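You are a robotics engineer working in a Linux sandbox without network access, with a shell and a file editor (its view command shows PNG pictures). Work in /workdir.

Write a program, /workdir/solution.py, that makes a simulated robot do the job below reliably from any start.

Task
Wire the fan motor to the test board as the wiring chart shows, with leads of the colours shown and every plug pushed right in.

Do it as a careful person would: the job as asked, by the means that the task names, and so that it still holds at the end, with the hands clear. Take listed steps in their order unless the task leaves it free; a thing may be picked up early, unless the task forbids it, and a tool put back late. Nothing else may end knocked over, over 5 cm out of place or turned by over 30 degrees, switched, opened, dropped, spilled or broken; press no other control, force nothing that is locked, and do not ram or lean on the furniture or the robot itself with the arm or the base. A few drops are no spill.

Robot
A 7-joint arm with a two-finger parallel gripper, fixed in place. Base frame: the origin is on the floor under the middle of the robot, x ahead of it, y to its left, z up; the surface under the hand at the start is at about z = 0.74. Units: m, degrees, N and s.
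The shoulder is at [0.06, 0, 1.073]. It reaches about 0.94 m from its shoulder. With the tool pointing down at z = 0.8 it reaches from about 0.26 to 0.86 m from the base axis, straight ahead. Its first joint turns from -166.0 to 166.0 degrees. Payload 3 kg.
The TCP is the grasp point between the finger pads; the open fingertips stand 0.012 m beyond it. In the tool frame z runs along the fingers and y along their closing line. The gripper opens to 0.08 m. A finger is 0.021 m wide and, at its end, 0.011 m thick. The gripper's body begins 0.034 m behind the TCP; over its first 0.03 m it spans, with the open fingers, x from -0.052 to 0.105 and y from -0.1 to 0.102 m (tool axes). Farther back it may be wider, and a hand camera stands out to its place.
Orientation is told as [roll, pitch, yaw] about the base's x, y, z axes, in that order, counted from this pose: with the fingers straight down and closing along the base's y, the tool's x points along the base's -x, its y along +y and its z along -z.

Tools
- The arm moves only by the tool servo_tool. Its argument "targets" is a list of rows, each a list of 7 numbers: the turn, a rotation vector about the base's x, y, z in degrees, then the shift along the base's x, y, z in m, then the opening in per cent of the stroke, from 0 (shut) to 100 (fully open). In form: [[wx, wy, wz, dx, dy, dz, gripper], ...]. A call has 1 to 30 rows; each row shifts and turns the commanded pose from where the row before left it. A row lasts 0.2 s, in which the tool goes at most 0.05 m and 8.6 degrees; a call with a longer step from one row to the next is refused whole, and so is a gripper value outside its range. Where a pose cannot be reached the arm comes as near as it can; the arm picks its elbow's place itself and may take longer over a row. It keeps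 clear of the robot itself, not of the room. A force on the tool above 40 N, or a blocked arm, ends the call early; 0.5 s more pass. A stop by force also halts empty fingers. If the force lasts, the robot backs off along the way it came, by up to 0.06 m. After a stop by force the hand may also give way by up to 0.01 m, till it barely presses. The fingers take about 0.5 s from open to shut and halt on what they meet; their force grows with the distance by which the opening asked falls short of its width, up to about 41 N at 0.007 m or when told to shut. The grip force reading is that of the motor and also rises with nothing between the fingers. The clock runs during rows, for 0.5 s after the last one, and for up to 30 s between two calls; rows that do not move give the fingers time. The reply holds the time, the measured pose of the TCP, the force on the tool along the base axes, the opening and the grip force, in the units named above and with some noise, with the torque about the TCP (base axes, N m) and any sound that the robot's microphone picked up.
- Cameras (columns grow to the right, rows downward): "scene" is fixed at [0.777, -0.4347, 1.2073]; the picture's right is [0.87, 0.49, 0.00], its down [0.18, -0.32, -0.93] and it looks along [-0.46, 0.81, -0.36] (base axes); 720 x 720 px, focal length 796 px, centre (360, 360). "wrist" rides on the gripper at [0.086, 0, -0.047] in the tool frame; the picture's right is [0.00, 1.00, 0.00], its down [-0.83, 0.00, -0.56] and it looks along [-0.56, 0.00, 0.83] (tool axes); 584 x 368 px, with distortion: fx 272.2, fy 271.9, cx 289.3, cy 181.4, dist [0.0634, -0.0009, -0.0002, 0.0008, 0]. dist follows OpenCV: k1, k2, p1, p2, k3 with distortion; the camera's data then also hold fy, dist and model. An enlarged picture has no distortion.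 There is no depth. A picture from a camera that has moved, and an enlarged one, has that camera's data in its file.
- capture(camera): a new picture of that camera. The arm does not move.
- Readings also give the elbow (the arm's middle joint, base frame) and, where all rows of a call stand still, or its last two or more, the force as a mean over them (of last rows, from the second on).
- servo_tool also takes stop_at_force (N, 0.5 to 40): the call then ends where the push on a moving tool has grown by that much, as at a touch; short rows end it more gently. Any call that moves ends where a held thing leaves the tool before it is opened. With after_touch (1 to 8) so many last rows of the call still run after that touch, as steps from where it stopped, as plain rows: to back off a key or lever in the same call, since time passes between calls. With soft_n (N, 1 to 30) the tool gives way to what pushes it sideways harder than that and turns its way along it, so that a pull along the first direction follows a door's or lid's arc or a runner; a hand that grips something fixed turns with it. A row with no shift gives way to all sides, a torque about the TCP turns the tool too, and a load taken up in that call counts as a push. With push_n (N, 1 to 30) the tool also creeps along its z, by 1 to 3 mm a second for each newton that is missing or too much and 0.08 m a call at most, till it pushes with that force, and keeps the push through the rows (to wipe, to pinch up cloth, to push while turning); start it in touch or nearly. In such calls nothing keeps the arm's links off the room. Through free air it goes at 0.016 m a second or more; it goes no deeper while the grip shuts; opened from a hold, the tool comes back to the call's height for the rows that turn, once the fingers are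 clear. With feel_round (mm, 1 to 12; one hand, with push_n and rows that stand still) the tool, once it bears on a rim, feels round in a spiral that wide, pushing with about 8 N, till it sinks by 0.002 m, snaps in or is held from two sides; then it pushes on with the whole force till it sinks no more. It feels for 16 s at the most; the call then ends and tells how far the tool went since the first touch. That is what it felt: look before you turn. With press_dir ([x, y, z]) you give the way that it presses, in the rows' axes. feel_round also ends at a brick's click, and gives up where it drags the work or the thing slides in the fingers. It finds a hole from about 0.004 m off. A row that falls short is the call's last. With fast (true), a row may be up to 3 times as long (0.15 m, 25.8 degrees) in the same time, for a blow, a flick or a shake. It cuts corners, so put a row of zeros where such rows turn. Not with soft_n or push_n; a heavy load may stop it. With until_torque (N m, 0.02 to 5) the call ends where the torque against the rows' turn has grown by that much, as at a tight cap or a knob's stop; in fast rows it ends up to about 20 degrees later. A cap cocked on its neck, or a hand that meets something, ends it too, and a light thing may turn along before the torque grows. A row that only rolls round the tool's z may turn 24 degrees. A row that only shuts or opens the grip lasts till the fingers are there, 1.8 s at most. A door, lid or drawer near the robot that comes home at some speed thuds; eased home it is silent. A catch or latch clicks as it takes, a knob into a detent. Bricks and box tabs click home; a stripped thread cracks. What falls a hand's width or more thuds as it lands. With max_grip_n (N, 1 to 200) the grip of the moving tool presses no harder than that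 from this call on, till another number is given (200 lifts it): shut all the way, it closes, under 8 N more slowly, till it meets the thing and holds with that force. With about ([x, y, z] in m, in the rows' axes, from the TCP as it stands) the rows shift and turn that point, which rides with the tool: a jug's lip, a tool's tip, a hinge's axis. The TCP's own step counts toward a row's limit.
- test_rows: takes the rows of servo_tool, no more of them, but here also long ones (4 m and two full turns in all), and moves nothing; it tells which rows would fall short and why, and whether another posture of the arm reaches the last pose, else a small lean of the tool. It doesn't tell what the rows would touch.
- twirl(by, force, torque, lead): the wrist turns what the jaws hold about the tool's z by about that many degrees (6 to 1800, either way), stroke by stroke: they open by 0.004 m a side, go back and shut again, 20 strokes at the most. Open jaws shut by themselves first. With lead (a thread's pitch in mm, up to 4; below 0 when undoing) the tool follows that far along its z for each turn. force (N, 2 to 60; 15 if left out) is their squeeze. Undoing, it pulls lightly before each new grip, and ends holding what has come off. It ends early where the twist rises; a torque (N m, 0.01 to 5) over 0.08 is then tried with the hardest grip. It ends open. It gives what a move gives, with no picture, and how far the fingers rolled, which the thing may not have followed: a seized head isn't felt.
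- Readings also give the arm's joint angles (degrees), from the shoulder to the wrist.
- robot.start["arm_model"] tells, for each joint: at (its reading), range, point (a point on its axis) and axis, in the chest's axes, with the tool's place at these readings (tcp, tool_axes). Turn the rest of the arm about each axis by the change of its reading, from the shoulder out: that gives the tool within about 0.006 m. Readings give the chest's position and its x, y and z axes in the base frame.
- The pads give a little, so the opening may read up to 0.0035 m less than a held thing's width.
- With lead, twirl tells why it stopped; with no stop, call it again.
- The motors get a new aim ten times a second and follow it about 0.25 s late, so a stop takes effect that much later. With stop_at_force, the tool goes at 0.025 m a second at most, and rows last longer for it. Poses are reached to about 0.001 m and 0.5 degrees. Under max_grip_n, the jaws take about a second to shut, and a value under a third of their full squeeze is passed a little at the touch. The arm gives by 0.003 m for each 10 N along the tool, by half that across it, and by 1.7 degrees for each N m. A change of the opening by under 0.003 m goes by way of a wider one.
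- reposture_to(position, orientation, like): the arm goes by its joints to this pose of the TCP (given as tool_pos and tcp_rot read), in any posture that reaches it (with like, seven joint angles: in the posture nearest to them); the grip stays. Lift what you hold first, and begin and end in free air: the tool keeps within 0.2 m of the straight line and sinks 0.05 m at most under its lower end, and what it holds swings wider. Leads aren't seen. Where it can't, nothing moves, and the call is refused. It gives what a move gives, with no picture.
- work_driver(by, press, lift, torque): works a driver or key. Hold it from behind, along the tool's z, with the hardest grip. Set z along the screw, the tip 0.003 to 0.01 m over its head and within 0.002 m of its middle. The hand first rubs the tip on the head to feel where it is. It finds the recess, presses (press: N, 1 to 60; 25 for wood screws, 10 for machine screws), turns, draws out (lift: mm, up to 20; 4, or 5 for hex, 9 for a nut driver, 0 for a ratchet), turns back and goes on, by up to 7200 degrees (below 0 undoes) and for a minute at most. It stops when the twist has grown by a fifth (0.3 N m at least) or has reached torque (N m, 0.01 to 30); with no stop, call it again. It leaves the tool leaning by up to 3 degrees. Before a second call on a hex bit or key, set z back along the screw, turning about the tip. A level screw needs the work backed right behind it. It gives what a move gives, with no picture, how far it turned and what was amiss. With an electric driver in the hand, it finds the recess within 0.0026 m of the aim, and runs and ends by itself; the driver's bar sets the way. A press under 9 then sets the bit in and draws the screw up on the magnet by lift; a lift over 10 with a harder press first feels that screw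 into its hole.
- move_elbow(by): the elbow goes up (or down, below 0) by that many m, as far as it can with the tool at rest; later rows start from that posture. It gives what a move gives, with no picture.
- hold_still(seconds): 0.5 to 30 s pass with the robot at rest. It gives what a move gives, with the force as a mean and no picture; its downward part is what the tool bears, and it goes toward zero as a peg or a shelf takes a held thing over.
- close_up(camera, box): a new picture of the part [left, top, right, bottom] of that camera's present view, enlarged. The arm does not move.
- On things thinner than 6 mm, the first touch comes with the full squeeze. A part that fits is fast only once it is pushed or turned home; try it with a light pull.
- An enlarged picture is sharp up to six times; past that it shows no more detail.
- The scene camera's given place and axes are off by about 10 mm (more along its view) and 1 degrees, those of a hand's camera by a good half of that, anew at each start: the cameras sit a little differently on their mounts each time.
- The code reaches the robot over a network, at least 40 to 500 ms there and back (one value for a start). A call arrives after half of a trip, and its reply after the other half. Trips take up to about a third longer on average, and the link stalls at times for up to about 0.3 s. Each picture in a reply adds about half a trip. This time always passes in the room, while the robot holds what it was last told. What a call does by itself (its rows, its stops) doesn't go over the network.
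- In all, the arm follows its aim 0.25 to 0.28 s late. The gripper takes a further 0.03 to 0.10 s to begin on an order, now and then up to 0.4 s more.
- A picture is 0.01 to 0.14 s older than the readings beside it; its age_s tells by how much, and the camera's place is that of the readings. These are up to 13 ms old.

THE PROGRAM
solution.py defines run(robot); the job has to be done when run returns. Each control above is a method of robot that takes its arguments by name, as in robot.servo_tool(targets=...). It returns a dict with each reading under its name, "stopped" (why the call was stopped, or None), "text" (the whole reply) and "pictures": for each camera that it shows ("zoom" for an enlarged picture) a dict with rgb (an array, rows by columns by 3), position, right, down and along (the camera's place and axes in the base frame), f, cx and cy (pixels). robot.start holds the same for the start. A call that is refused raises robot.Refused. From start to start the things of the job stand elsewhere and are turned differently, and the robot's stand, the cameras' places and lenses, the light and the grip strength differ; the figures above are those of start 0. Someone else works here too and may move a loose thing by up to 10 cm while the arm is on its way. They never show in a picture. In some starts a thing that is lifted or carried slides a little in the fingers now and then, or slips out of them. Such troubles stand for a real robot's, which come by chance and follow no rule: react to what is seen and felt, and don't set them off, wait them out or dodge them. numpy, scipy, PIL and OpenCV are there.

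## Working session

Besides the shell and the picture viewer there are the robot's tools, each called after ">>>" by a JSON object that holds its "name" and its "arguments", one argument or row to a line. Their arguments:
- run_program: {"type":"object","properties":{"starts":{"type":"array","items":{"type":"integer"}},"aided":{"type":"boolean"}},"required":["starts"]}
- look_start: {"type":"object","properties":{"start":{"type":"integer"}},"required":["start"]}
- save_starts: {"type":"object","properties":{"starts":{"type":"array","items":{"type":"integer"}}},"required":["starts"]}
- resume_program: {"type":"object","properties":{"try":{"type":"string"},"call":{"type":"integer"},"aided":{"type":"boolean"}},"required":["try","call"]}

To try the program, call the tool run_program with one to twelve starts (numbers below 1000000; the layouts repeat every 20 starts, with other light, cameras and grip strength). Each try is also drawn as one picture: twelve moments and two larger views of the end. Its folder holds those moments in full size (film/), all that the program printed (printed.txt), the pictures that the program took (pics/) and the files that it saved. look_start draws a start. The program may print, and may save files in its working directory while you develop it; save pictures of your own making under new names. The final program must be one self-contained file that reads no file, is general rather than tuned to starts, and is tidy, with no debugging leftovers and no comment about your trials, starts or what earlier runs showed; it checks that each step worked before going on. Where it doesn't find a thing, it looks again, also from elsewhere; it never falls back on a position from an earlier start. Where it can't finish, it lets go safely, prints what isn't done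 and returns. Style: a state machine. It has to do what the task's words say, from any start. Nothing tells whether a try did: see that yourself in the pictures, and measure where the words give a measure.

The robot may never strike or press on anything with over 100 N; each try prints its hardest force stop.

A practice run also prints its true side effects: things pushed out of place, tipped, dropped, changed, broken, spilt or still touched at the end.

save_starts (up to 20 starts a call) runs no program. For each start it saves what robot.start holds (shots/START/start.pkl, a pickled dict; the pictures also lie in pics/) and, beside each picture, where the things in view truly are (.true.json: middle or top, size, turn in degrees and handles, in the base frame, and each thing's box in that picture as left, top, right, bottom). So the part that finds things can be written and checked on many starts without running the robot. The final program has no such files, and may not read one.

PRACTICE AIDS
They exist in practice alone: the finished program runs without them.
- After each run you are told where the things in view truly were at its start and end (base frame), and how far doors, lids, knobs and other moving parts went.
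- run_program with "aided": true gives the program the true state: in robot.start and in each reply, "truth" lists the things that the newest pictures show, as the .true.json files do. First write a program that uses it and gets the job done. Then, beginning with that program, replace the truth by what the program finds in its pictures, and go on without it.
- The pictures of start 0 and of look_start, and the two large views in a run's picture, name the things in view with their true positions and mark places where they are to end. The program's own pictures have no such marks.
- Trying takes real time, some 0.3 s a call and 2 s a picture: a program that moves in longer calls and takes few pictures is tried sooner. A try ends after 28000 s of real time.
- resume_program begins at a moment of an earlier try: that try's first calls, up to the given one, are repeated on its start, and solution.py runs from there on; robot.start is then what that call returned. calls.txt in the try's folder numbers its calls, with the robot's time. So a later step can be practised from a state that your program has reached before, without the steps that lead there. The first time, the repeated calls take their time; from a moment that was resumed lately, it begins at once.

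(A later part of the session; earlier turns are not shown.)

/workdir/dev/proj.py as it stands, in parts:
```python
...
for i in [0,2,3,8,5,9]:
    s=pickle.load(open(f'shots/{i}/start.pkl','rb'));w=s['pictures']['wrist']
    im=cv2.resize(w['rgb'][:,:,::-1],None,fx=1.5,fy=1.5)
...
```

View /workdir/v/a.png

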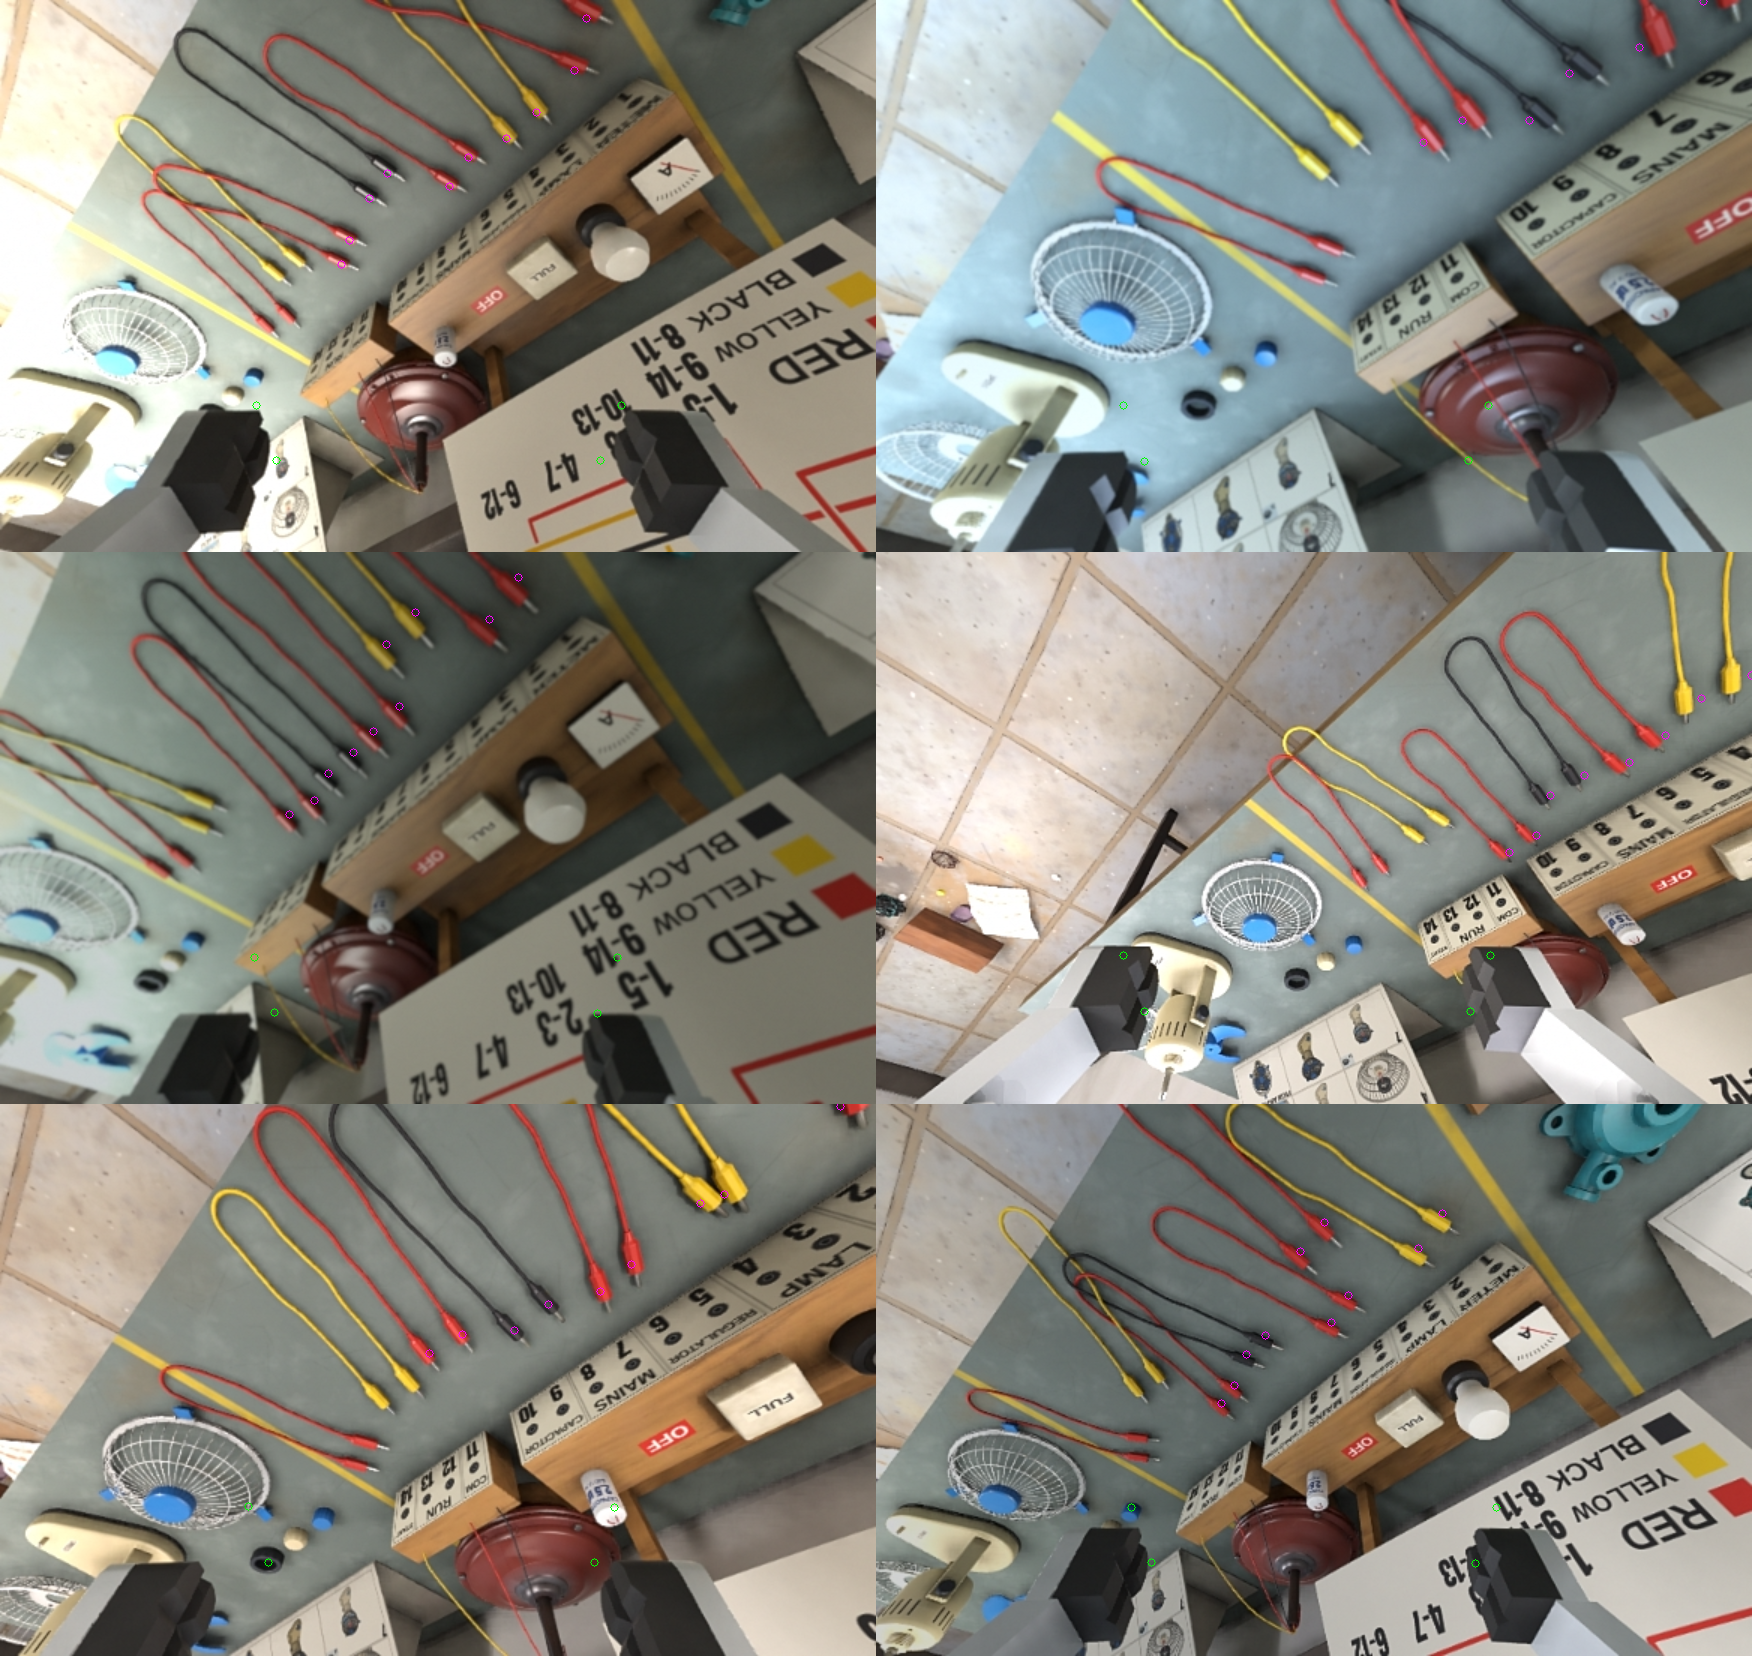

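```bash
cd /workdir; cat > solution.py <<'E'
import numpy as np, pickle, time, os
from scipy.spatial.transform import Rotation as Rot
R0=np.diag([-1.,1,-1])
def rot(r): return Rot.from_euler('xyz',r['tcp_rot'],degrees=True).as_matrix()@R0
def ori(yaw,pitch=0,roll=0): return Rot.from_euler('xyz',[roll,pitch,yaw],degrees=True).as_matrix()@R0
def run(robot):
    st={'r':robot.start,'log':[]}
    print(os.getcwd(), os.listdir('.'), os.path.exists('/workdir/dev'))
    def go(p,R,g=100):
        r=st['r'];d=np.array(p)-r['tool_pos'];w=Rot.from_matrix(R@rot(r).T).as_rotvec(degrees=True)
        n=int(max(np.linalg.norm(d)/.04,np.linalg.norm(w)/8))+1
        t=time.time()
        r=st['r']=robot.servo_tool(targets=[[*(w/n),*(d/n),g]]*n+[[0]*6+[g]]*2)
        print('go',np.round(p,4),r['tool_pos'],r['tcp_rot'],r['stopped'],r['joint angles'],list(r['pictures']),round(time.time()-t,2))
        return r
    def cap(c,box=None):
        t=time.time()
        r=robot.capture(camera=c) if box is None else robot.close_up(camera=c,box=box)
        print('cap',c,box,round(time.time()-t,2),{k:(v['rgb'].shape,v['f'],v['cx'],v['cy']) for k,v in r['pictures'].items()},list(r))
        r=dict(r);r['last']={k:v for k,v in st['r'].items() if k!='pictures'}
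        st['log'].append(r);return r
    print(robot.start.get('truth'))
    a=np.radians(58);n=np.array([np.cos(a),np.sin(a),0]);t=np.array([np.sin(a),-np.cos(a),0]);c=np.array([.415,.32,0]);z=np.array([0,0,1.])
    r=go(c+1.05*z,ori(58));print(r['text']);r=cap('wrist');print(r['text'])
    cap('wrist',[0,0,584,368]);cap('wrist',[0,0,292,184])
    for s in(-.16,0,.16,.28):
        go(c+s*t+.88*z-.02*n,ori(58));cap('wrist')
    for s in(.28,.1,-.1):
        go(c+s*t+.85*z-.02*n,ori(58,-25));r=cap('wrist');cap('wrist',[146,92,438,276])
    print(r.get('truth'))
    go(c+.05*t+.80*z-.02*n,ori(58),30);cap('wrist');cap('wrist',[192,248,392,368])
    try: cap('wrist',[192,300,392,450])
    except robot.Refused as e: print('refused',e)
    cap('scene');cap('scene',[240,240,480,480])
    pickle.dump(st['log'],open('log.pkl','wb'))
E
```

```text
(no output)
```

>>> {"name": "run_program", "arguments": {
  "starts": [0],
  "aided": true
}}

```text
start 0: the program ran to its end; ended at 26 s after 27 calls; force stops 0; side effects: none; picture: runs/002_start0/film.png
truly, at the start (base frame, m): red test lead middle [0.235, 0.388, 0.743]; red plug middle [0.251, 0.514, 0.746], turned -23.0 degrees; red plug middle [0.294, 0.512, 0.746], turned -20.0 degrees; yellow test lead middle [0.254, 0.372, 0.743]; yellow plug middle [0.333, 0.48, 0.746], turned -45.0 degrees; yellow plug middle [0.36, 0.451, 0.746], turned -44.0 degrees; red test lead middle [0.329, 0.287, 0.742]; red plug middle [0.381, 0.41, 0.746], turned -32.0 degrees; red plug middle [0.415, 0.389, 0.746], turned -32.0 degrees; black test lead middle [0.336, 0.199, 0.742]; black plug middle [0.399, 0.316, 0.746], turned -37.0 degrees; black plug middle [0.431, 0.292, 0.746], turned -37.0 degrees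; red test lead middle [0.447, 0.137, 0.744]; red plug middle [0.489, 0.261, 0.746], turned -32.0 degrees; red plug middle [0.527, 0.246, 0.746], turned -32.0 degrees; yellow test lead middle [0.431, 0.093, 0.743]
truly, at the end (base frame, m): red test lead middle [0.235, 0.388, 0.743]; red plug middle [0.251, 0.514, 0.746], turned -23.0 degrees; yellow test lead middle [0.254, 0.372, 0.743]; yellow plug middle [0.333, 0.48, 0.746], turned -45.0 degrees; yellow plug middle [0.36, 0.451, 0.746], turned -44.0 degrees; red test lead middle [0.329, 0.287, 0.742]; red plug middle [0.381, 0.41, 0.746], turned -32.0 degrees; red plug middle [0.415, 0.389, 0.746], turned -32.0 degrees; black test lead middle [0.336, 0.199, 0.742]; black plug middle [0.399, 0.316, 0.746], turned -37.0 degrees; black plug middle [0.431, 0.292, 0.746], turned -37.0 degrees; red test lead middle [0.447, 0.137, 0.744]; red plug middle [0.489, 0.261, 0.746], turned -32.0 degrees; red plug middle [0.527, 0.246, 0.746], turned -32.0 degrees; yellow test lead middle [0.431, 0.093, 0.743]; yellow plug middle [0.523, 0.189, 0.746], turned -51.0 degrees
foot_top_z': [0.74, 0.752]}, {'name': 'yellow plug', 'centre': [0.36, 0.451, 0.746], 'size': [0.012, 0.012, 0.053], 'yaw': -44.0, 'tilt': 90, 'foot_top_z': [0.74, 0.752]}, {'name': 'red test lead', 'centre': [0.329, 0.287, 0.742], 'corners': [[0.367, 0.387, 0.746], [0.271, 0.216, 0.742], [0.296, 0.203, 0.742], [0.401, 0.366, 0.746]], 'top_z': 0.746}, {'name': 'red plug', 'centre': [0.381, 0.41, 0.746], 'size': [0.012, 0.012, 0.053], 'yaw': -32.0, 'tilt': 90, 'foot_top_z': [0.74, 0.752]}, {'name': 'red plug', 'centre': [0.415, 0.389, 0.746], 'size': [0.012, 0.012, 0.053], 'yaw': -32.0, 'tilt': 90, 'foot_top_z': [0.74, 0.752]}, {'name': 'black test lead',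 'centre': [0.336, 0.199, 0.742], 'corners': [[0.383, 0.294, 0.746], [0.267, 0.136, 0.742], [0.295, 0.118, 0.742], [0.415, 0.27, 0.746]], 'top_z': 0.746}, {'name': 'black plug', 'centre': [0.399, 0.316, 0.746], 'size': [0.012, 0.012, 0.053], 'yaw': -37.0, 'tilt': 90, 'foot_top_z': [0.74, 0.752]}, {'name': 'black plug', 'centre': [0.431, 0.292, 0.746], 'size': [0.012, 0.012, 0.053], 'yaw': -37.0, 'tilt': 90, 'foot_top_z': [0.74, 0.752]}, {'name': 'red test lead', 'centre': [0.447, 0.137, 0.744], 'corners': [[0.475, 0.238, 0.746], [0.4, 0.062, 0.746], [0.428, 0.049, 0.746], [0.513, 0.223, 0.746]], 'top_z': 0.746}, {'name': 'red plug', 'centre': [0.489, 0.261, 0.746], 'size': [0.012, 0.012, 0.053], 'yaw': -32.0, 'tilt': 90, 'foot_top_z': [0.74, 0.752]}, {'name': 'red plug', 'centre': [0.527, 0.246, 0.746], 'size': [0.012, 0.012, 0.053], 'yaw': -32.0, 'tilt': 90, 'foot_top_z': [0.74, 0.752]}, {'name': 'yellow test lead', 'centre': [0.431, 0.093, 0.743], 'corners': [[0.347, 0.048, 0.742], [0.364, 0.027, 0.742], [0.525, 0.14, 0.746], [0.503, 0.172, 0.747]], 'top_z': 0.747}]
go [0.4468 0.2765 0.8   ] [0.4466, 0.2768, 0.7979] [-0.2, 0.0, 58.2] None [86.5, 30.0, -44.4, 137.9, 47.7, 28.0, -56.2] [] 2.56
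cap wrist None 1.97 {'wrist': ((368, 584, 3), 272.2, 289.3, 181.4)} ['stopped', 'text', 'taken', 'truth', 'pictures']
cap wrist [192, 248, 392, 368] 1.11 {'zoom': ((372, 584, 3), 804.5, 284.4, -167.9)} ['stopped', 'text', '2.96 times; it has an f, cx and cy of its own', 'truth', 'pictures']
refused 450 is not a number from 0 to 368
cap scene None 2.11 {'scene': ((720, 720, 3), 796.4, 360.0, 360.0)} ['stopped', 'text', 'taken', 'truth', 'pictures']
cap scene [240, 240, 480, 480] 2.41 {'zoom': ((720, 720, 3), 2389.1, 360.0, 360.0)} ['stopped', 'text', '3.00 times; it has an f, cx and cy of its own', 'truth', 'pictures']
```

```bash
cd /workdir; ls -R runs | head -70; cut -c1-420 runs/002_start0/printed.txt; cat runs/002_start0/calls.txt | cut -c1-200 | head -12
```

```text
runs:
002_start0

runs/002_start0:
calls.txt
film
film.png
log.pkl
pics
printed.txt
solution.py

runs/002_start0/film:
00_0s.png
01_6s.png
02_6s.png
03_13s.png
04_13s.png
05_18s.png
06_18s.png
07_25s.png
08_25s.png
09_26s.png
10_26s.png
11_26s.png

runs/002_start0/pics:
000_scene.json
000_scene.png
000_wrist.json
000_wrist.png
002_wrist.json
002_wrist.png
003_zoom.json
003_zoom.png
004_zoom.json
004_zoom.png
007_wrist.json
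007_wrist.png
009_wrist.json
009_wrist.png
011_wrist.json
011_wrist.png
014_wrist.json
014_wrist.png
016_wrist.json
016_wrist.png
017_zoom.json
017_zoom.png
019_wrist.json
019_wrist.png
021_zoom.json
021_zoom.png
023_wrist.json
023_wrist.png
024_zoom.json
024_zoom.png
027_wrist.json
027_wrist.png
028_zoom.json
028_zoom.png
029_scene.json
029_scene.png
030_zoom.json
030_zoom.png
/workdir/runs/002_start0 ['.link', 'solution.py', 'printed.txt', 'pics'] True
[{'name': 'red test lead', 'centre': [0.235, 0.388, 0.743], 'corners': [[0.241, 0.49, 0.746], [0.202, 0.306, 0.742], [0.231, 0.296, 0.743], [0.285, 0.487, 0.746]], 'top_z': 0.746}, {'name': 'red plug', 'centre': [0.251, 0.514, 0.746], 'size': [0.012, 0.012, 0.053], 'yaw': -23.0, 'tilt': 90, 'foot_top_z': [0.74, 0.752]}, {'name': 'red plug', 'centre': [0.294, 0.512, 0.746], 'size': [0.012, 0.012, 0.053], 'yaw': -20.0,
go [0.415 0.32  1.05 ] [0.4143, 0.3201, 1.0508] [0.0, 0.2, 58.1] None [54.3, -10.8, -11.8, 133.7, -2.7, 57.1, -14.0] [] 2.37
time: 2.8
tool_pos: [0.4143, 0.3201, 1.0508]
tcp_rot: [0.0, 0.2, 58.1]
force: [0.4, 0.6, 0.7]
mean force: [0.29, 0.14, -0.23]
torque: [-0.01, 0.01, 0.01]
opening: 0.0798
grasp_force: 0.1
joint angles: [54.3, -10.8, -11.8, 133.7, -2.7, 57.1, -14.0]
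elbow: [0.082, 0.0057, 1.4]
joints allow a turn about the tool's z of: [130.0, -200.0]
chest position: [0.0002, 0.0, 1.0731]
chest axes: [[1.0, 0.0, 0.0], [0.0, 1.0, 0.0], [0.0, 0.0, 1.0]]
cap wrist None 1.5 {'wrist': ((368, 584, 3), 272.2, 289.3, 181.4)} ['stopped', 'text', 'taken', 'truth', 'pictures']
taken
cap wrist [0, 0, 584, 368] 1.3 {'zoom': ((372, 584, 3), 282.5, 290.1, 183.4)} ['stopped', 'text', '1.04 times; it has an f, cx and cy of its own', 'truth', 'pictures']
cap wrist [0, 0, 292, 184] 1.18 {'zoom': ((372, 584, 3), 564.7, 572.1, 366.7)} ['stopped', 'text', '2.07 times; it has an f, cx and cy of its own', 'truth', 'pictures']
go [0.2687 0.3878 0.88  ] [0.2701, 0.3896, 0.8771] [0.1, -0.3, 57.9] None [61.7, 3.3, 0.0, 148.7, 0.1, 27.8, 3.7] [] 2.04
cap wrist None 2.01 {'wrist': ((368, 584, 3), 272.2, 289.3, 181.4)} ['stopped', 'text', 'taken', 'truth', 'pictures']
go [0.4044 0.303  0.88  ] [0.4041, 0.3026, 0.8797] [-0.2, -0.1, 58.0] None [49.5, 5.0, -7.9, 145.7, 1.2, 29.2, -17.5] [] 1.65
cap wrist None 1.44 {'wrist': ((368, 584, 3), 272.2, 289.3, 181.4)} ['stopped', 'text', 'taken', 'truth', 'pictures']
go [0.5401 0.2183 0.88  ] [0.5394, 0.2146, 0.8794] [0.1, 0.0, 58.1] None [41.0, 14.5, -16.5, 132.3, 7.4, 34.1, -39.3] [] 1.94
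cap wrist None 1.35 {'wrist': ((368, 584, 3), 272.2, 289.3, 181.4)} ['stopped', 'text', 'taken', 'truth', 'pictures']
go [0.6419 0.1547 0.88  ] [0.6389, 0.1577, 0.8798] [-0.1, 0.4, 57.8] None [31.6, 24.9, -16.8, 116.1, 10.2, 40.6, -49.3] [] 1.52
cap wrist None 2.05 {'wrist': ((368, 584, 3), 272.2, 289.3, 181.4)} ['stopped', 'text', 'taken', 'truth', 'pictures']
go [0.6419 0.1547 0.85  ] [0.6444, 0.1536, 0.8521] [0.1, -25.2, 58.0] None [10.6, 25.2, 4.8, 123.4, 50.5, 19.6, -89.8] [] 1.52
cap wrist None 1.39 {'wrist': ((368, 584, 3), 272.2, 289.3, 181.4)} ['stopped', 'text', 'taken', 'truth', 'pictures']
cap wrist [146, 92, 438, 276] 1.29 {'zoom': ((372, 584, 3), 554.1, 287.0, 180.7)} ['stopped', 'text', '2.04 times; it has an f, cx and cy of its own', 'truth', 'pictures']
go [0.4892 0.25   0.85  ] [0.4886, 0.2533, 0.8486] [0.1, -24.9, 57.9] None [14.6, 15.8, 22.4, 141.3, 75.2, 3.6, -97.3] [] 1.65
cap wrist None 1.43 {'wrist': ((368, 584, 3), 272.2, 289.3, 181.4)} ['stopped', 'text', 'taken', 'truth', 'pictures']
cap wrist [146, 92, 438, 276] 1.73 {'zoom': ((372, 584, 3), 554.1, 287.0, 180.7)} ['stopped', 'text', '2.04 times; it has an f, cx and cy of its own', 'truth', 'pictures']
go [0.3196 0.356  0.85  ] [0.3229, 0.3537, 0.8535] [0.1, -25.0, 57.9] None [52.8, 12.8, 9.7, 138.8, 134.3, -5.2, -131.3] [] 1.76
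cap wrist None 1.48 {'wrist': ((368, 584, 3), 272.2, 289.3, 181.4)} ['stopped', 'text', 'taken', 'truth', 'pictures']
cap wrist [146, 92, 438, 276] 1.49 {'zoom': ((372, 584, 3), 554.1, 287.0, 180.7)} ['stopped', 'text', '2.04 times; it has an f, cx and cy of its own', 'truth', 'pictures']
[{'name': 'red test lead', 'centre': [0.235, 0.388, 0.743], 'corners': [[0.241, 0.49, 0.746], [0.202, 0.306, 0.742], [0.231, 0.296, 0.743], [0.285, 0.487, 0.746]], 'top_z': 0.746}, {'name': 'red plug', 'centre': [0.251, 0.514, 0.746], 'size': [0.012, 0.012, 0.053], 'yaw': -23.0, 'tilt': 90, 'foot_top_z': [0.74, 0.752]}, {'name': 'red plug', 'centre': [0.294, 0.512, 0.746], 'size': [0.012, 0.012, 0.053], 'yaw': -20.0,
go [0.4468 0.2765 0.8   ] [0.4466, 0.2768, 0.7979] [-0.2, 0.0, 58.2] None [86.5, 30.0, -44.4, 137.9, 47.7, 28.0, -56.2] [] 2.56
cap wrist None 1.97 {'wrist': ((368, 584, 3), 272.2, 289.3, 181.4)} ['stopped', 'text', 'taken', 'truth', 'pictures']
cap wrist [192, 248, 392, 368] 1.11 {'zoom': ((372, 584, 3), 804.5, 284.4, -167.9)} ['stopped', 'text', '2.96 times; it has an f, cx and cy of its own', 'truth', 'pictures']
refused 450 is not a number from 0 to 368
cap scene None 2.11 {'scene': ((720, 720, 3), 796.4, 360.0, 360.0)} ['stopped', 'text', 'taken', 'truth', 'pictures']
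cap scene [240, 240, 480, 480] 2.41 {'zoom': ((720, 720, 3), 2389.1, 360.0, 360.0)} ['stopped', 'text', '3.00 times; it has an f, cx and cy of its own', 'truth', 'pictures']
1 2.8 s servo_tool
2 3.0 s capture
3 3.3 s close_up
4 3.7 s close_up
5 6.1 s servo_tool
6 6.3 s capture
7 8.3 s servo_tool
8 8.6 s capture
9 10.9 s servo_tool
10 11.1 s capture
11 12.9 s servo_tool
12 13.1 s capture
```

```bash
cd /workdir; cat > dev/m.py <<'E'
import sys,cv2,numpy as np
# usage: m.py out cols scale files...
out,cols,sc=sys.argv[1],int(sys.argv[2]),float(sys.argv[3])
ims=[]
for f in sys.argv[4:]:
    im=cv2.imread(f); im=cv2.resize(im,None,fx=sc,fy=sc,interpolation=cv2.INTER_AREA if sc<1 else cv2.INTER_CUBIC)
    cv2.putText(im,f.split('/')[-1][:-4],(3,14),0,.5,(255,0,255),1); ims.append(im)
H=max(i.shape[0] for i in ims);W=max(i.shape[1] for i in ims)
ims=[cv2.copyMakeBorder(i,0,H-i.shape[0],0,W-i.shape[1],0) for i in ims]
while len(ims)%cols: ims.append(ims[0]*0)
cv2.imwrite(out,np.vstack([np.hstack(ims[r:r+cols]) for r in range(0,len(ims),cols)]))
E
P=runs/002_start0/pics; python3 dev/m.py v/a.png 3 1 $P/002_wrist.png $P/003_zoom.png $P/007_wrist.png $P/009_wrist.png $P/011_wrist.png $P/014_wrist.png $P/016_wrist.png $P/019_wrist.png $P/021_zoom.png $P/023_wrist.png $P/027_wrist.png $P/028_zoom.png;  python3 dev/m.py v/b.png 2 1 $P/029_scene.png $P/030_zoom.png
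```

```text
(no output)
```

View /workdir/v/a.png

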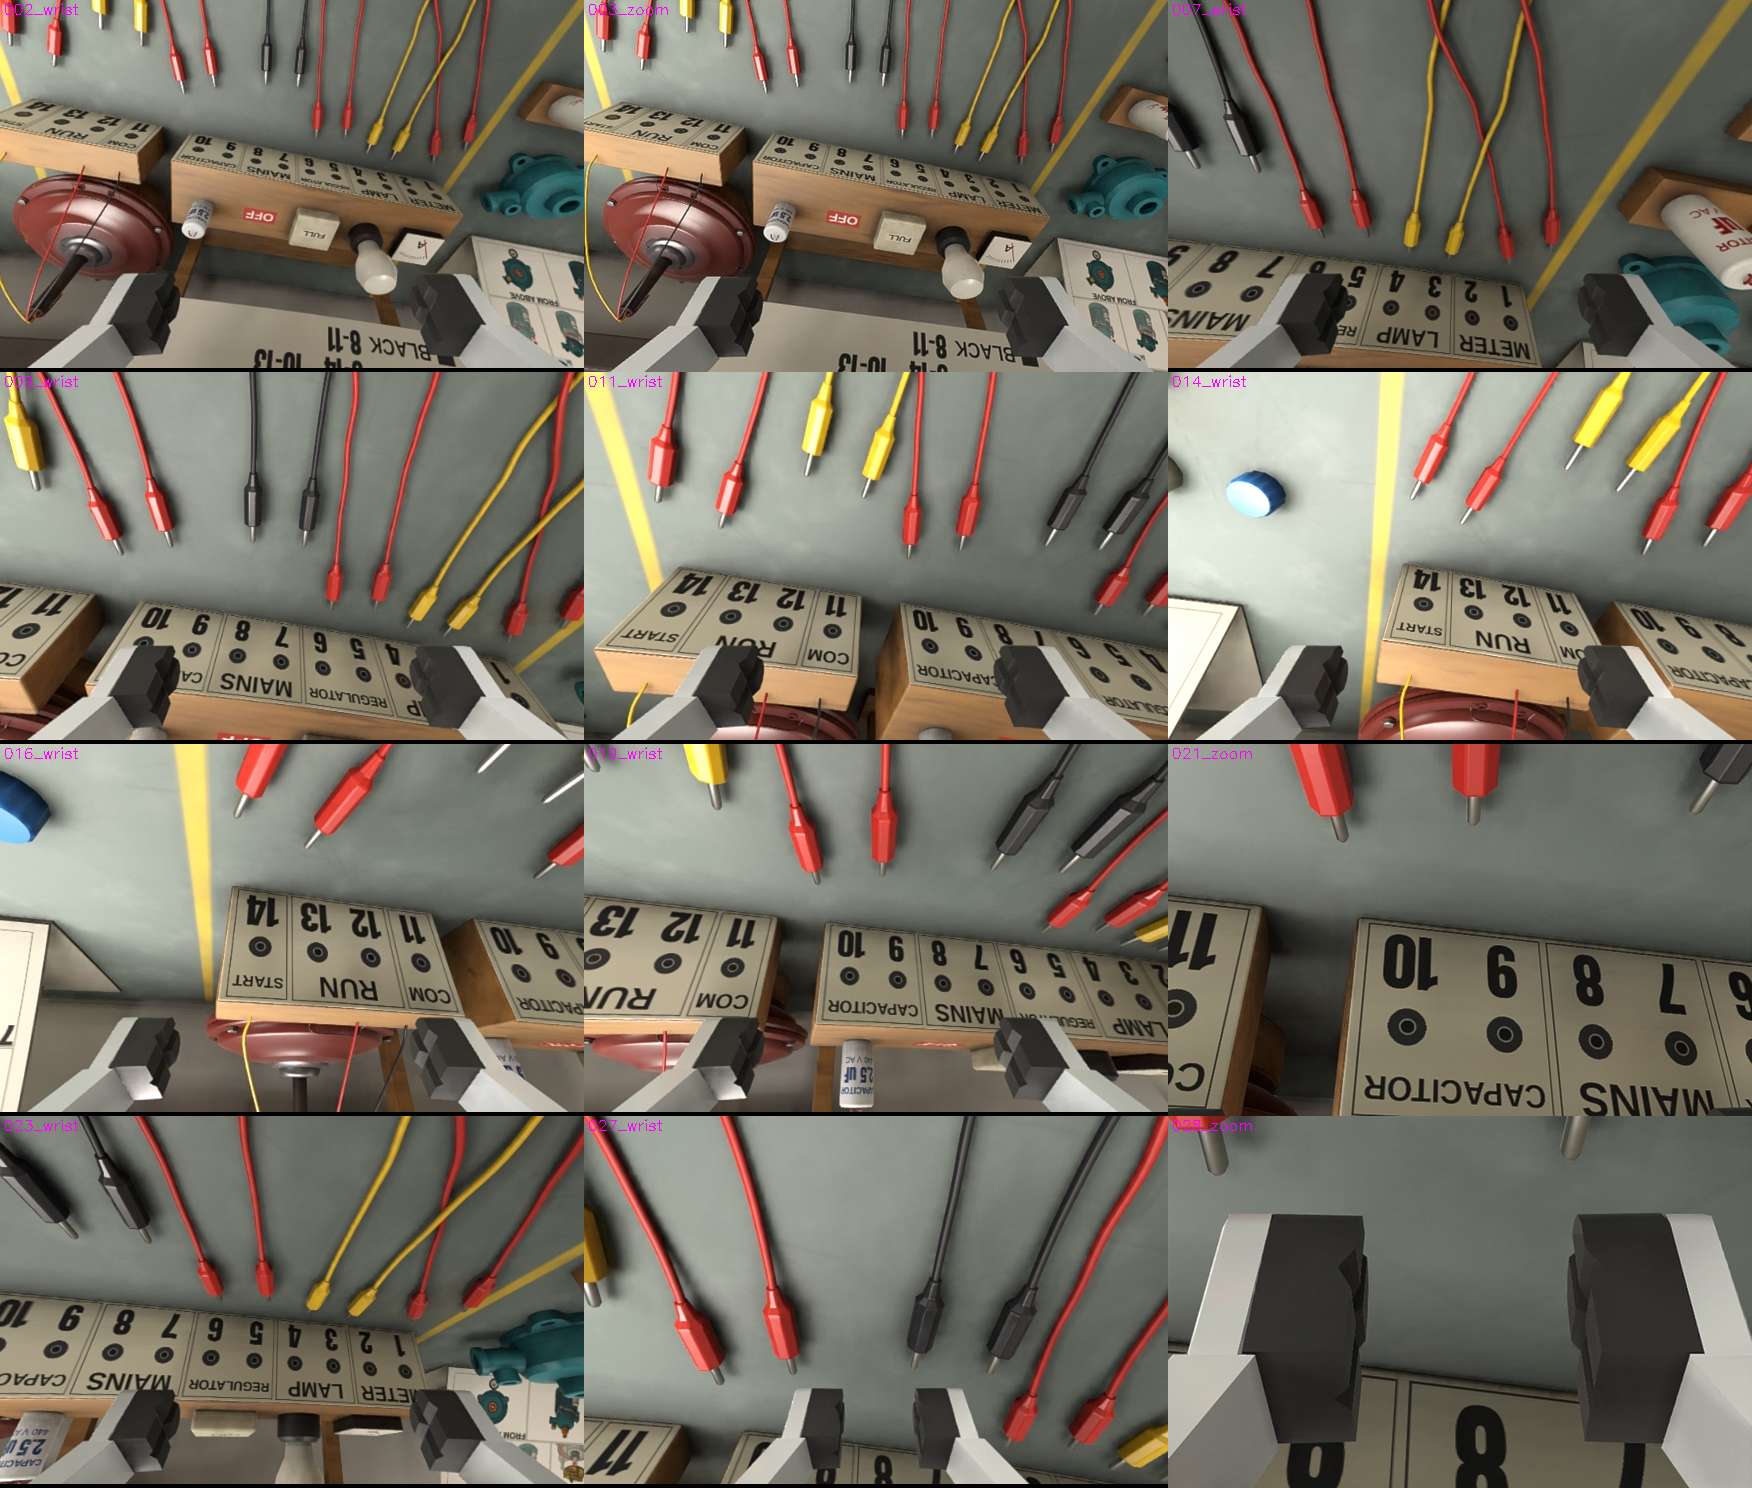

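View /workdir/v/b.png

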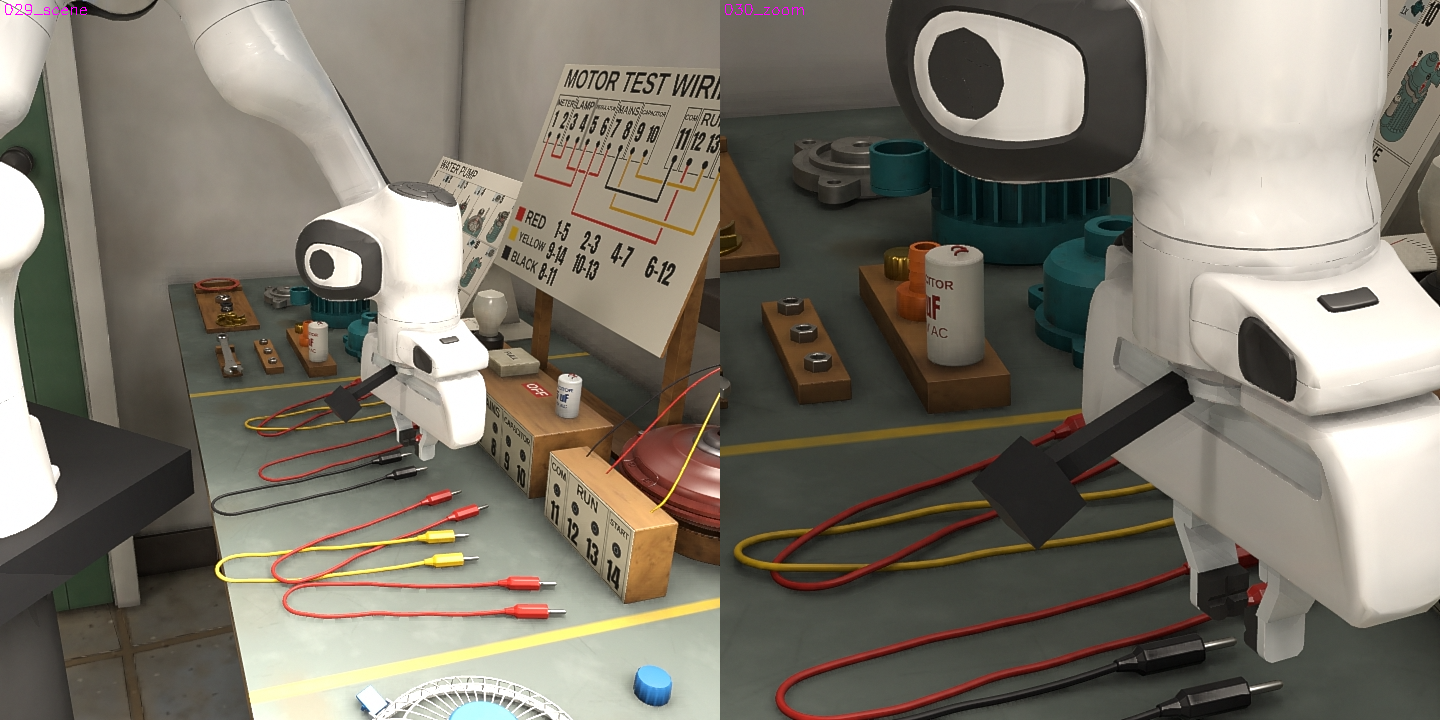

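```bash
cd /workdir; cat > dev/lay.py <<'E'
import pickle,json,numpy as np,cv2
import sys; sys.path.insert(0,'dev')
ims=[]
for i in range(20):
    s=pickle.load(open(f'shots/{i}/start.pkl','rb'));c=s['pictures']['scene']
    X,Y=np.meshgrid(np.arange(360),np.arange(400))
    P=np.dstack([-.15+X*.0025,.75-Y*.0025,np.full(X.shape,.743)])-c['position']
    u=c['cx']+c['f']*(P@c['right'])/(P@c['along']);v=c['cy']+c['f']*(P@c['down'])/(P@c['along'])
    im=cv2.remap(c['rgb'][:,:,::-1].copy(),u.astype('f4'),v.astype('f4'),cv2.INTER_LINEAR)
    px=lambda p:(int((p[0]+.15)/.0025),int((.75-p[1])/.0025))
    cv2.circle(im,px([.06,0]),5,(255,0,255),-1);cv2.circle(im,px(s['tool_pos']),5,(0,255,0),-1)
    cv2.circle(im,px([.06,0]),int(.5/.0025),(255,0,255),1)
    cv2.putText(im,str(i),(5,20),0,.7,(255,255,0),2)
    ims.append(im)
cv2.imwrite('v/a.png',np.vstack([np.hstack(ims[5*r:5*r+5]) for r in range(4)]))
E
python3 dev/lay.py
```

```text
(no output)
```

View /workdir/v/a.png

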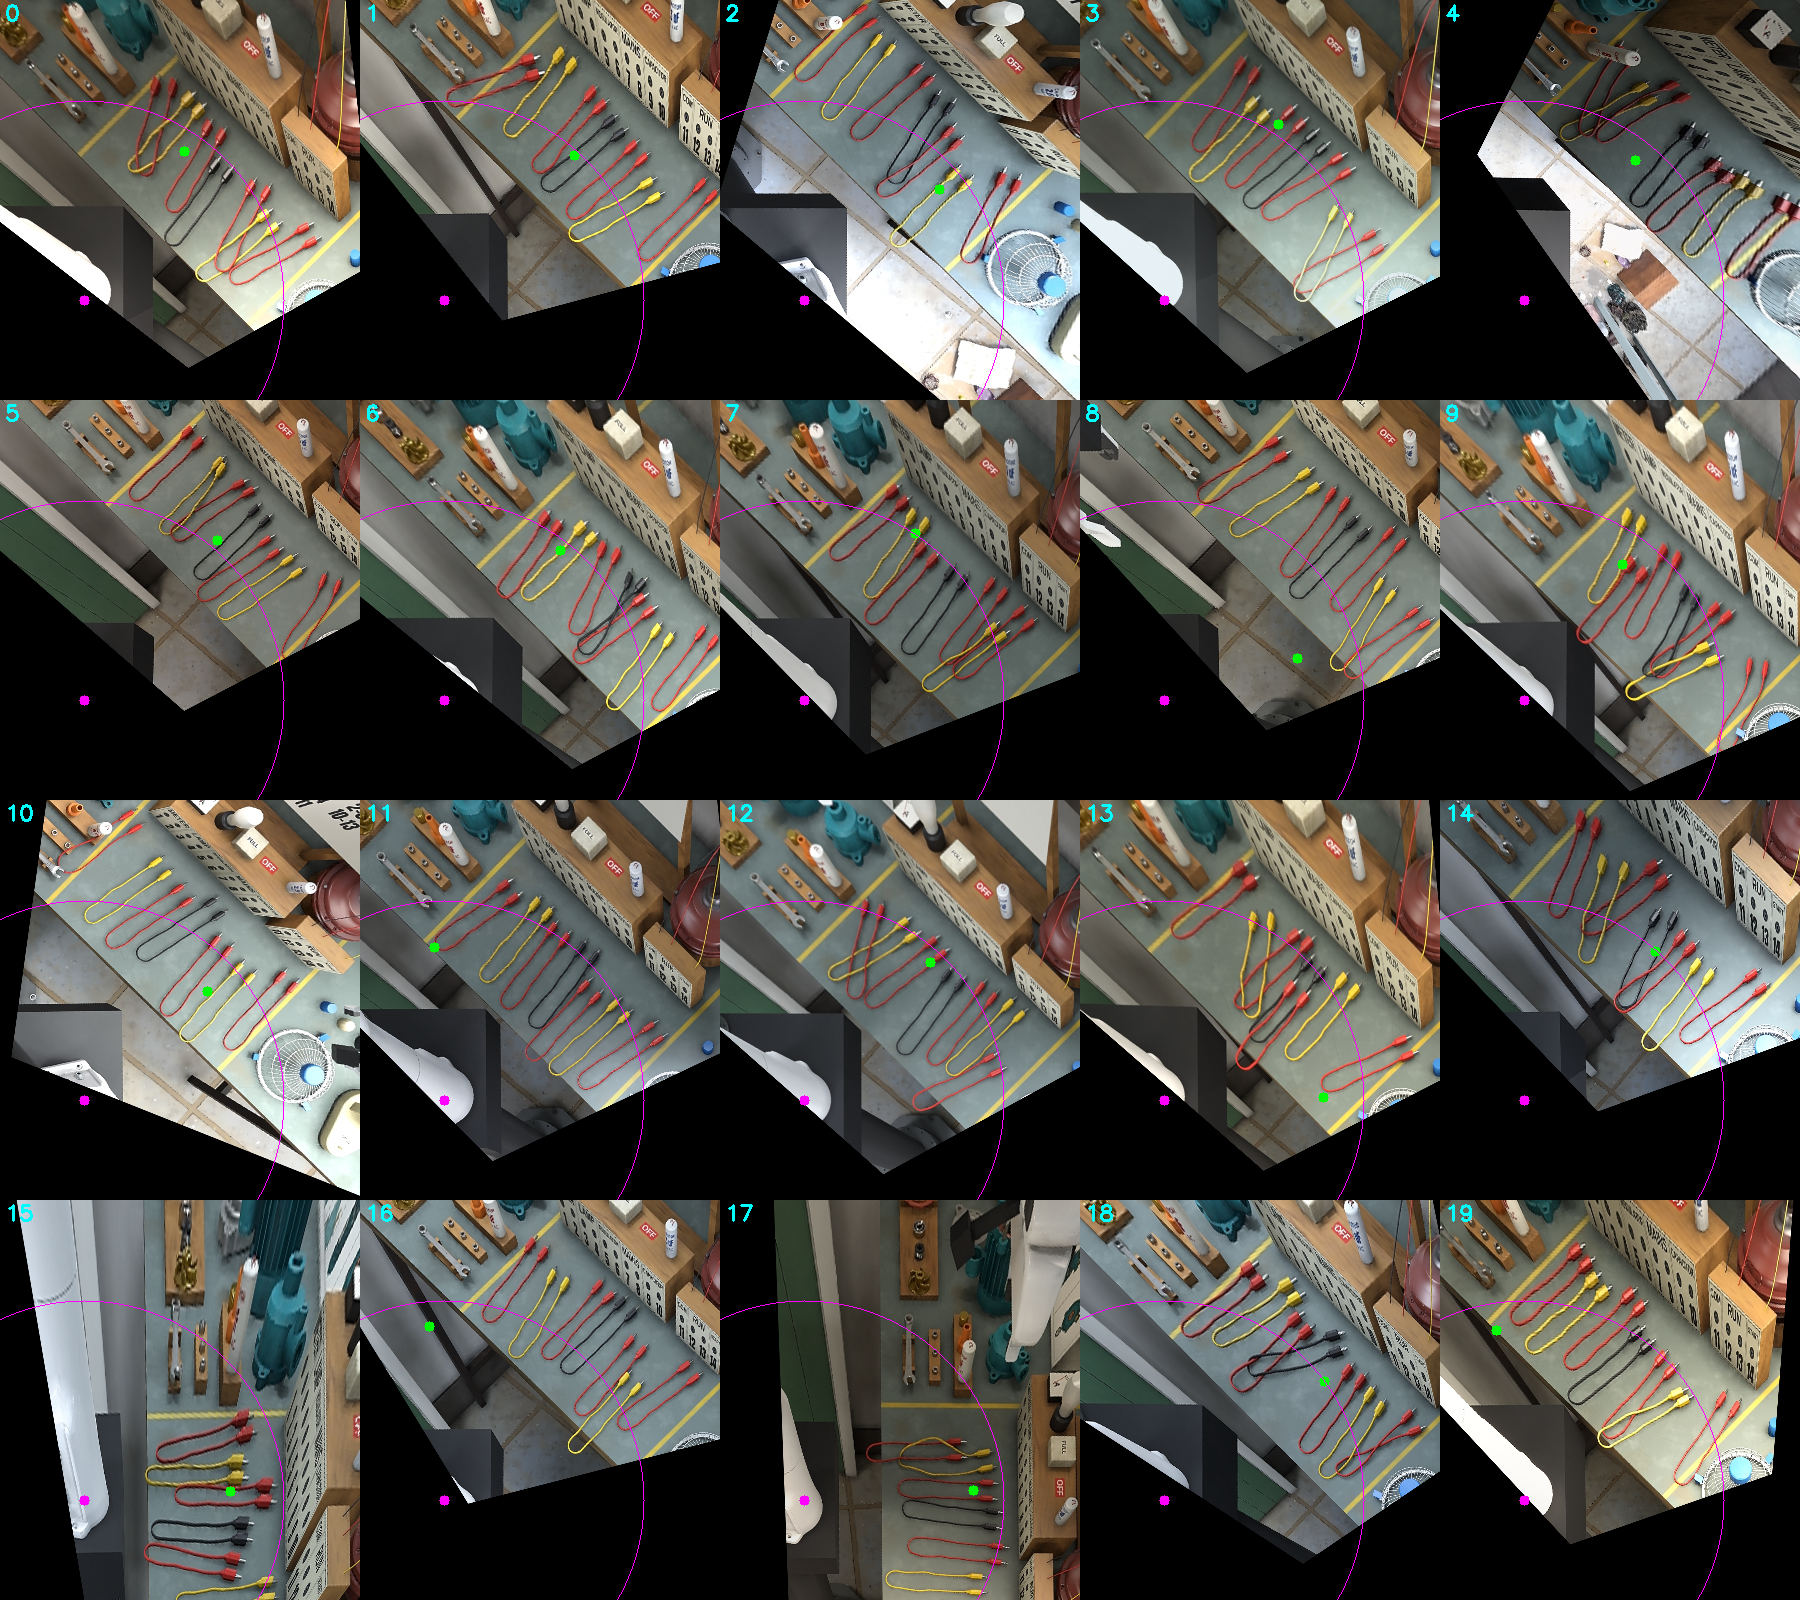

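```bash
cd /workdir; cat > dev/lib0.py <<'E'
import numpy as np, cv2, pickle
from scipy.spatial.transform import Rotation as Rot
from scipy.optimize import least_squares
np.set_printoptions(precision=4,suppress=True,linewidth=200)
def axes(c):
    A=np.array([c['right'],c['down'],c['along']]).T
    u,_,v=np.linalg.svd(A);return u@v
def pose(c,k):
    A=axes(c);return c['position']+A@k[:3],A@Rot.from_rotvec(k[3:6]).as_matrix()
def proj(c,P,k=np.zeros(7)):
    o,A=pose(c,k);Q=(np.asarray(P)-o)@A
    x=Q[...,0]/Q[...,2]*(1+k[6]);y=Q[...,1]/Q[...,2]*(1+k[6])
    if c.get('dist') is not None:
        k1,k2,p1,p2,k3=c['dist'];r=x*x+y*y;s=1+k1*r+k2*r*r+k3*r**3
        x,y=x*s+2*p1*x*y+p2*(r+2*x*x),y*s+p1*(r+2*y*y)+2*p2*x*y
    return np.stack([c['cx']+c['f']*x,c['cy']+c.get('fy',c['f'])*y],-1)
def ray(c,uv,k=np.zeros(7)):
    uv=np.atleast_2d(uv).astype(float)
    K=np.array([[c['f'],0,c['cx']],[0,c.get('fy',c['f']),c['cy']],[0,0,1]])
    d=c.get('dist'); xy=cv2.undistortPoints(uv[:,None],K,None if d is None else np.array(d,float))[:,0]/(1+k[6])
    o,A=pose(c,k);return o,np.c_[xy,np.ones(len(xy))]@A.T
def onz(c,uv,z,k=np.zeros(7)):
    o,d=ray(c,uv,k);return o+d*((z-o[2])/d[:,2])[:,None]
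def rings(rgb):
    g=rgb.astype('f4').mean(2)
    bg=cv2.morphologyEx(cv2.GaussianBlur(g,(0,0),.8),cv2.MORPH_CLOSE,np.ones((45,45)))
    m=(g<.6*bg).astype('u1');out=[]
    for c in cv2.findContours(m,cv2.RETR_CCOMP,cv2.CHAIN_APPROX_NONE)[0]:
        if len(c)<14 or cv2.contourArea(c,True)>0: continue
        (x,y),(a,b),t=cv2.fitEllipse(c)
        q=(c[:,0]-[x,y])@cv2.getRotationMatrix2D((0,0),t,1)[:,:2].T/[a/2+1e-6,b/2+1e-6]
        e=np.abs(np.linalg.norm(q,axis=1)-1)*min(a,b)/2
        if e.max()<.9 and min(a,b)>3 and min(a,b)>.35*max(a,b):
            mm=np.zeros(g.shape,'u1');cv2.drawContours(mm,[c],-1,1,-1);core=cv2.erode(mm,np.ones((3,3)));mm=cv2.dilate(mm,np.ones((3,3)))
            ring=cv2.dilate(mm,np.ones((3,3)))-mm;hi=np.median(g[ring>0]);lo=np.percentile(g[mm>0],20)
            w=np.clip((hi-g)/(hi-lo),0,1)*mm;w[core>0]=1;Y,X=np.mgrid[:g.shape[0],:g.shape[1]]
            out.append([(w*X).sum()/w.sum(),(w*Y).sum()/w.sum(),a,b])
    return np.array(out).reshape(-1,4)
E
cat > dev/ba0.py <<'E'
import sys;sys.path.insert(0,'dev')
from lib0 import *
L=pickle.load(open('runs/002_start0/log.pkl','rb'))
R0=np.diag([-1.,1,-1])
V=[]
for r in L:
    n,c=next(iter(r['pictures'].items()))
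    if n=='scene' or c['rgb'].shape[0]==720: continue
    R=Rot.from_euler('xyz',r['last']['tcp_rot'],degrees=True).as_matrix()@R0
    print(n,R.T@(c['position']-r['last']['tool_pos']),R.T@c['along'],c['age_s'])
    V.append((c,rings(c['rgb'])))
for c,d in V[3:6]:
    print(onz(c,d[:,:2],.78)[:,:2].round(3).tolist())
pickle.dump(V,open('v/V.pkl','wb'))
# initial sockets from the plane
pts=np.vstack([onz(c,d[:,:2],.78) for c,d in V[3:7]])
import itertools
cl=[]
for p in pts:
    for q in cl:
        if np.linalg.norm(q[0]-p)<.012: q.append(p);break
    else: cl.append([p])
S=np.array([np.mean(q,0) for q in cl]);S=S[np.argsort(-S[:,1])];print(S,[len(q) for q in cl])
E
python3 dev/ba0.py
```

```text
wrist [ 0.0866 -0.0002 -0.0475] [-0.5622 -0.001   0.8269] 0.031
zoom [ 0.0867 -0.0001 -0.0475] [-0.5622 -0.0011  0.8269] 0.031
zoom [ 0.0867 -0.0001 -0.0475] [-0.5622 -0.0012  0.8269] 0.047
wrist [ 0.0862 -0.0003 -0.0473] [-0.5613 -0.0009  0.8275] 0.055
wrist [ 0.0863 -0.     -0.0472] [-0.562   0.0002  0.8272] 0.038
wrist [ 0.0862 -0.0002 -0.0473] [-0.561   0.0001  0.8278] 0.025
wrist [ 0.0864 -0.     -0.0473] [-0.5622 -0.0013  0.827 ] 0.052
wrist [ 0.0866 -0.0002 -0.0477] [-0.5609 -0.0003  0.8278] 0.046
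zoom [ 0.0866 -0.0002 -0.0477] [-0.5609 -0.0003  0.8278] 0.032
wrist [ 0.0865 -0.0003 -0.0474] [-0.5623 -0.0021  0.8268] 0.036
zoom [ 0.0864 -0.0003 -0.0475] [-0.5626 -0.0021  0.8267] 0.029
wrist [ 0.0864  0.     -0.0473] [-0.5609 -0.0022  0.8279] 0.043
zoom [ 0.0864 -0.0001 -0.0474] [-0.5609 -0.0022  0.828 ] 0.023
wrist [ 0.0864 -0.0002 -0.0471] [-0.5625 -0.0005  0.8268] 0.047
zoom [ 0.0864 -0.0002 -0.0471] [-0.5627 -0.0006  0.8267] 0.034
[[0.169, 0.702], [0.322, 0.567], [0.349, 0.54], [0.376, 0.513], [0.403, 0.486], [0.485, 0.404], [0.512, 0.377], [0.203, 0.544], [0.14, 0.549]]
[[0.449, 0.496], [0.453, 0.489], [0.472, 0.472], [0.398, 0.49], [0.425, 0.463], [0.452, 0.435], [0.48, 0.408], [0.507, 0.381], [0.534, 0.353], [0.619, 0.268], [0.26, 0.301]]
[[0.515, 0.534], [0.447, 0.439], [0.569, 0.364], [0.636, 0.297], [0.529, 0.357], [0.556, 0.33], [0.614, 0.272], [0.641, 0.244], [0.668, 0.217], [0.695, 0.19]]
[[0.169  0.7022 0.78  ]
 [0.3219 0.5673 0.78  ]
 [0.14   0.5491 0.78  ]
 [0.2028 0.5443 0.78  ]
 [0.3491 0.5402 0.78  ]
 [0.5155 0.5342 0.78  ]
 [0.3762 0.513  0.78  ]
 [0.4507 0.4925 0.78  ]
 [0.4007 0.4877 0.78  ]
 [0.4722 0.4724 0.78  ]
 [0.4253 0.4626 0.78  ]
 [0.4499 0.4369 0.78  ]
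 [0.4822 0.4061 0.78  ]
 [0.5071 0.3782 0.78  ]
 [0.5691 0.3639 0.78  ]
 [0.5314 0.3552 0.78  ]
 [0.5539 0.3315 0.78  ]
 [0.2597 0.3006 0.78  ]
 [0.6358 0.2969 0.78  ]
 [0.6143 0.2715 0.78  ]
 [0.6391 0.2459 0.78  ]
 [0.6663 0.2186 0.78  ]
 [0.6935 0.1913 0.78  ]] [1, 1, 1, 1, 2, 2, 3, 1, 1, 2, 1, 1, 2, 2, 3, 1, 1, 1, 1, 2, 2, 2, 2]
```

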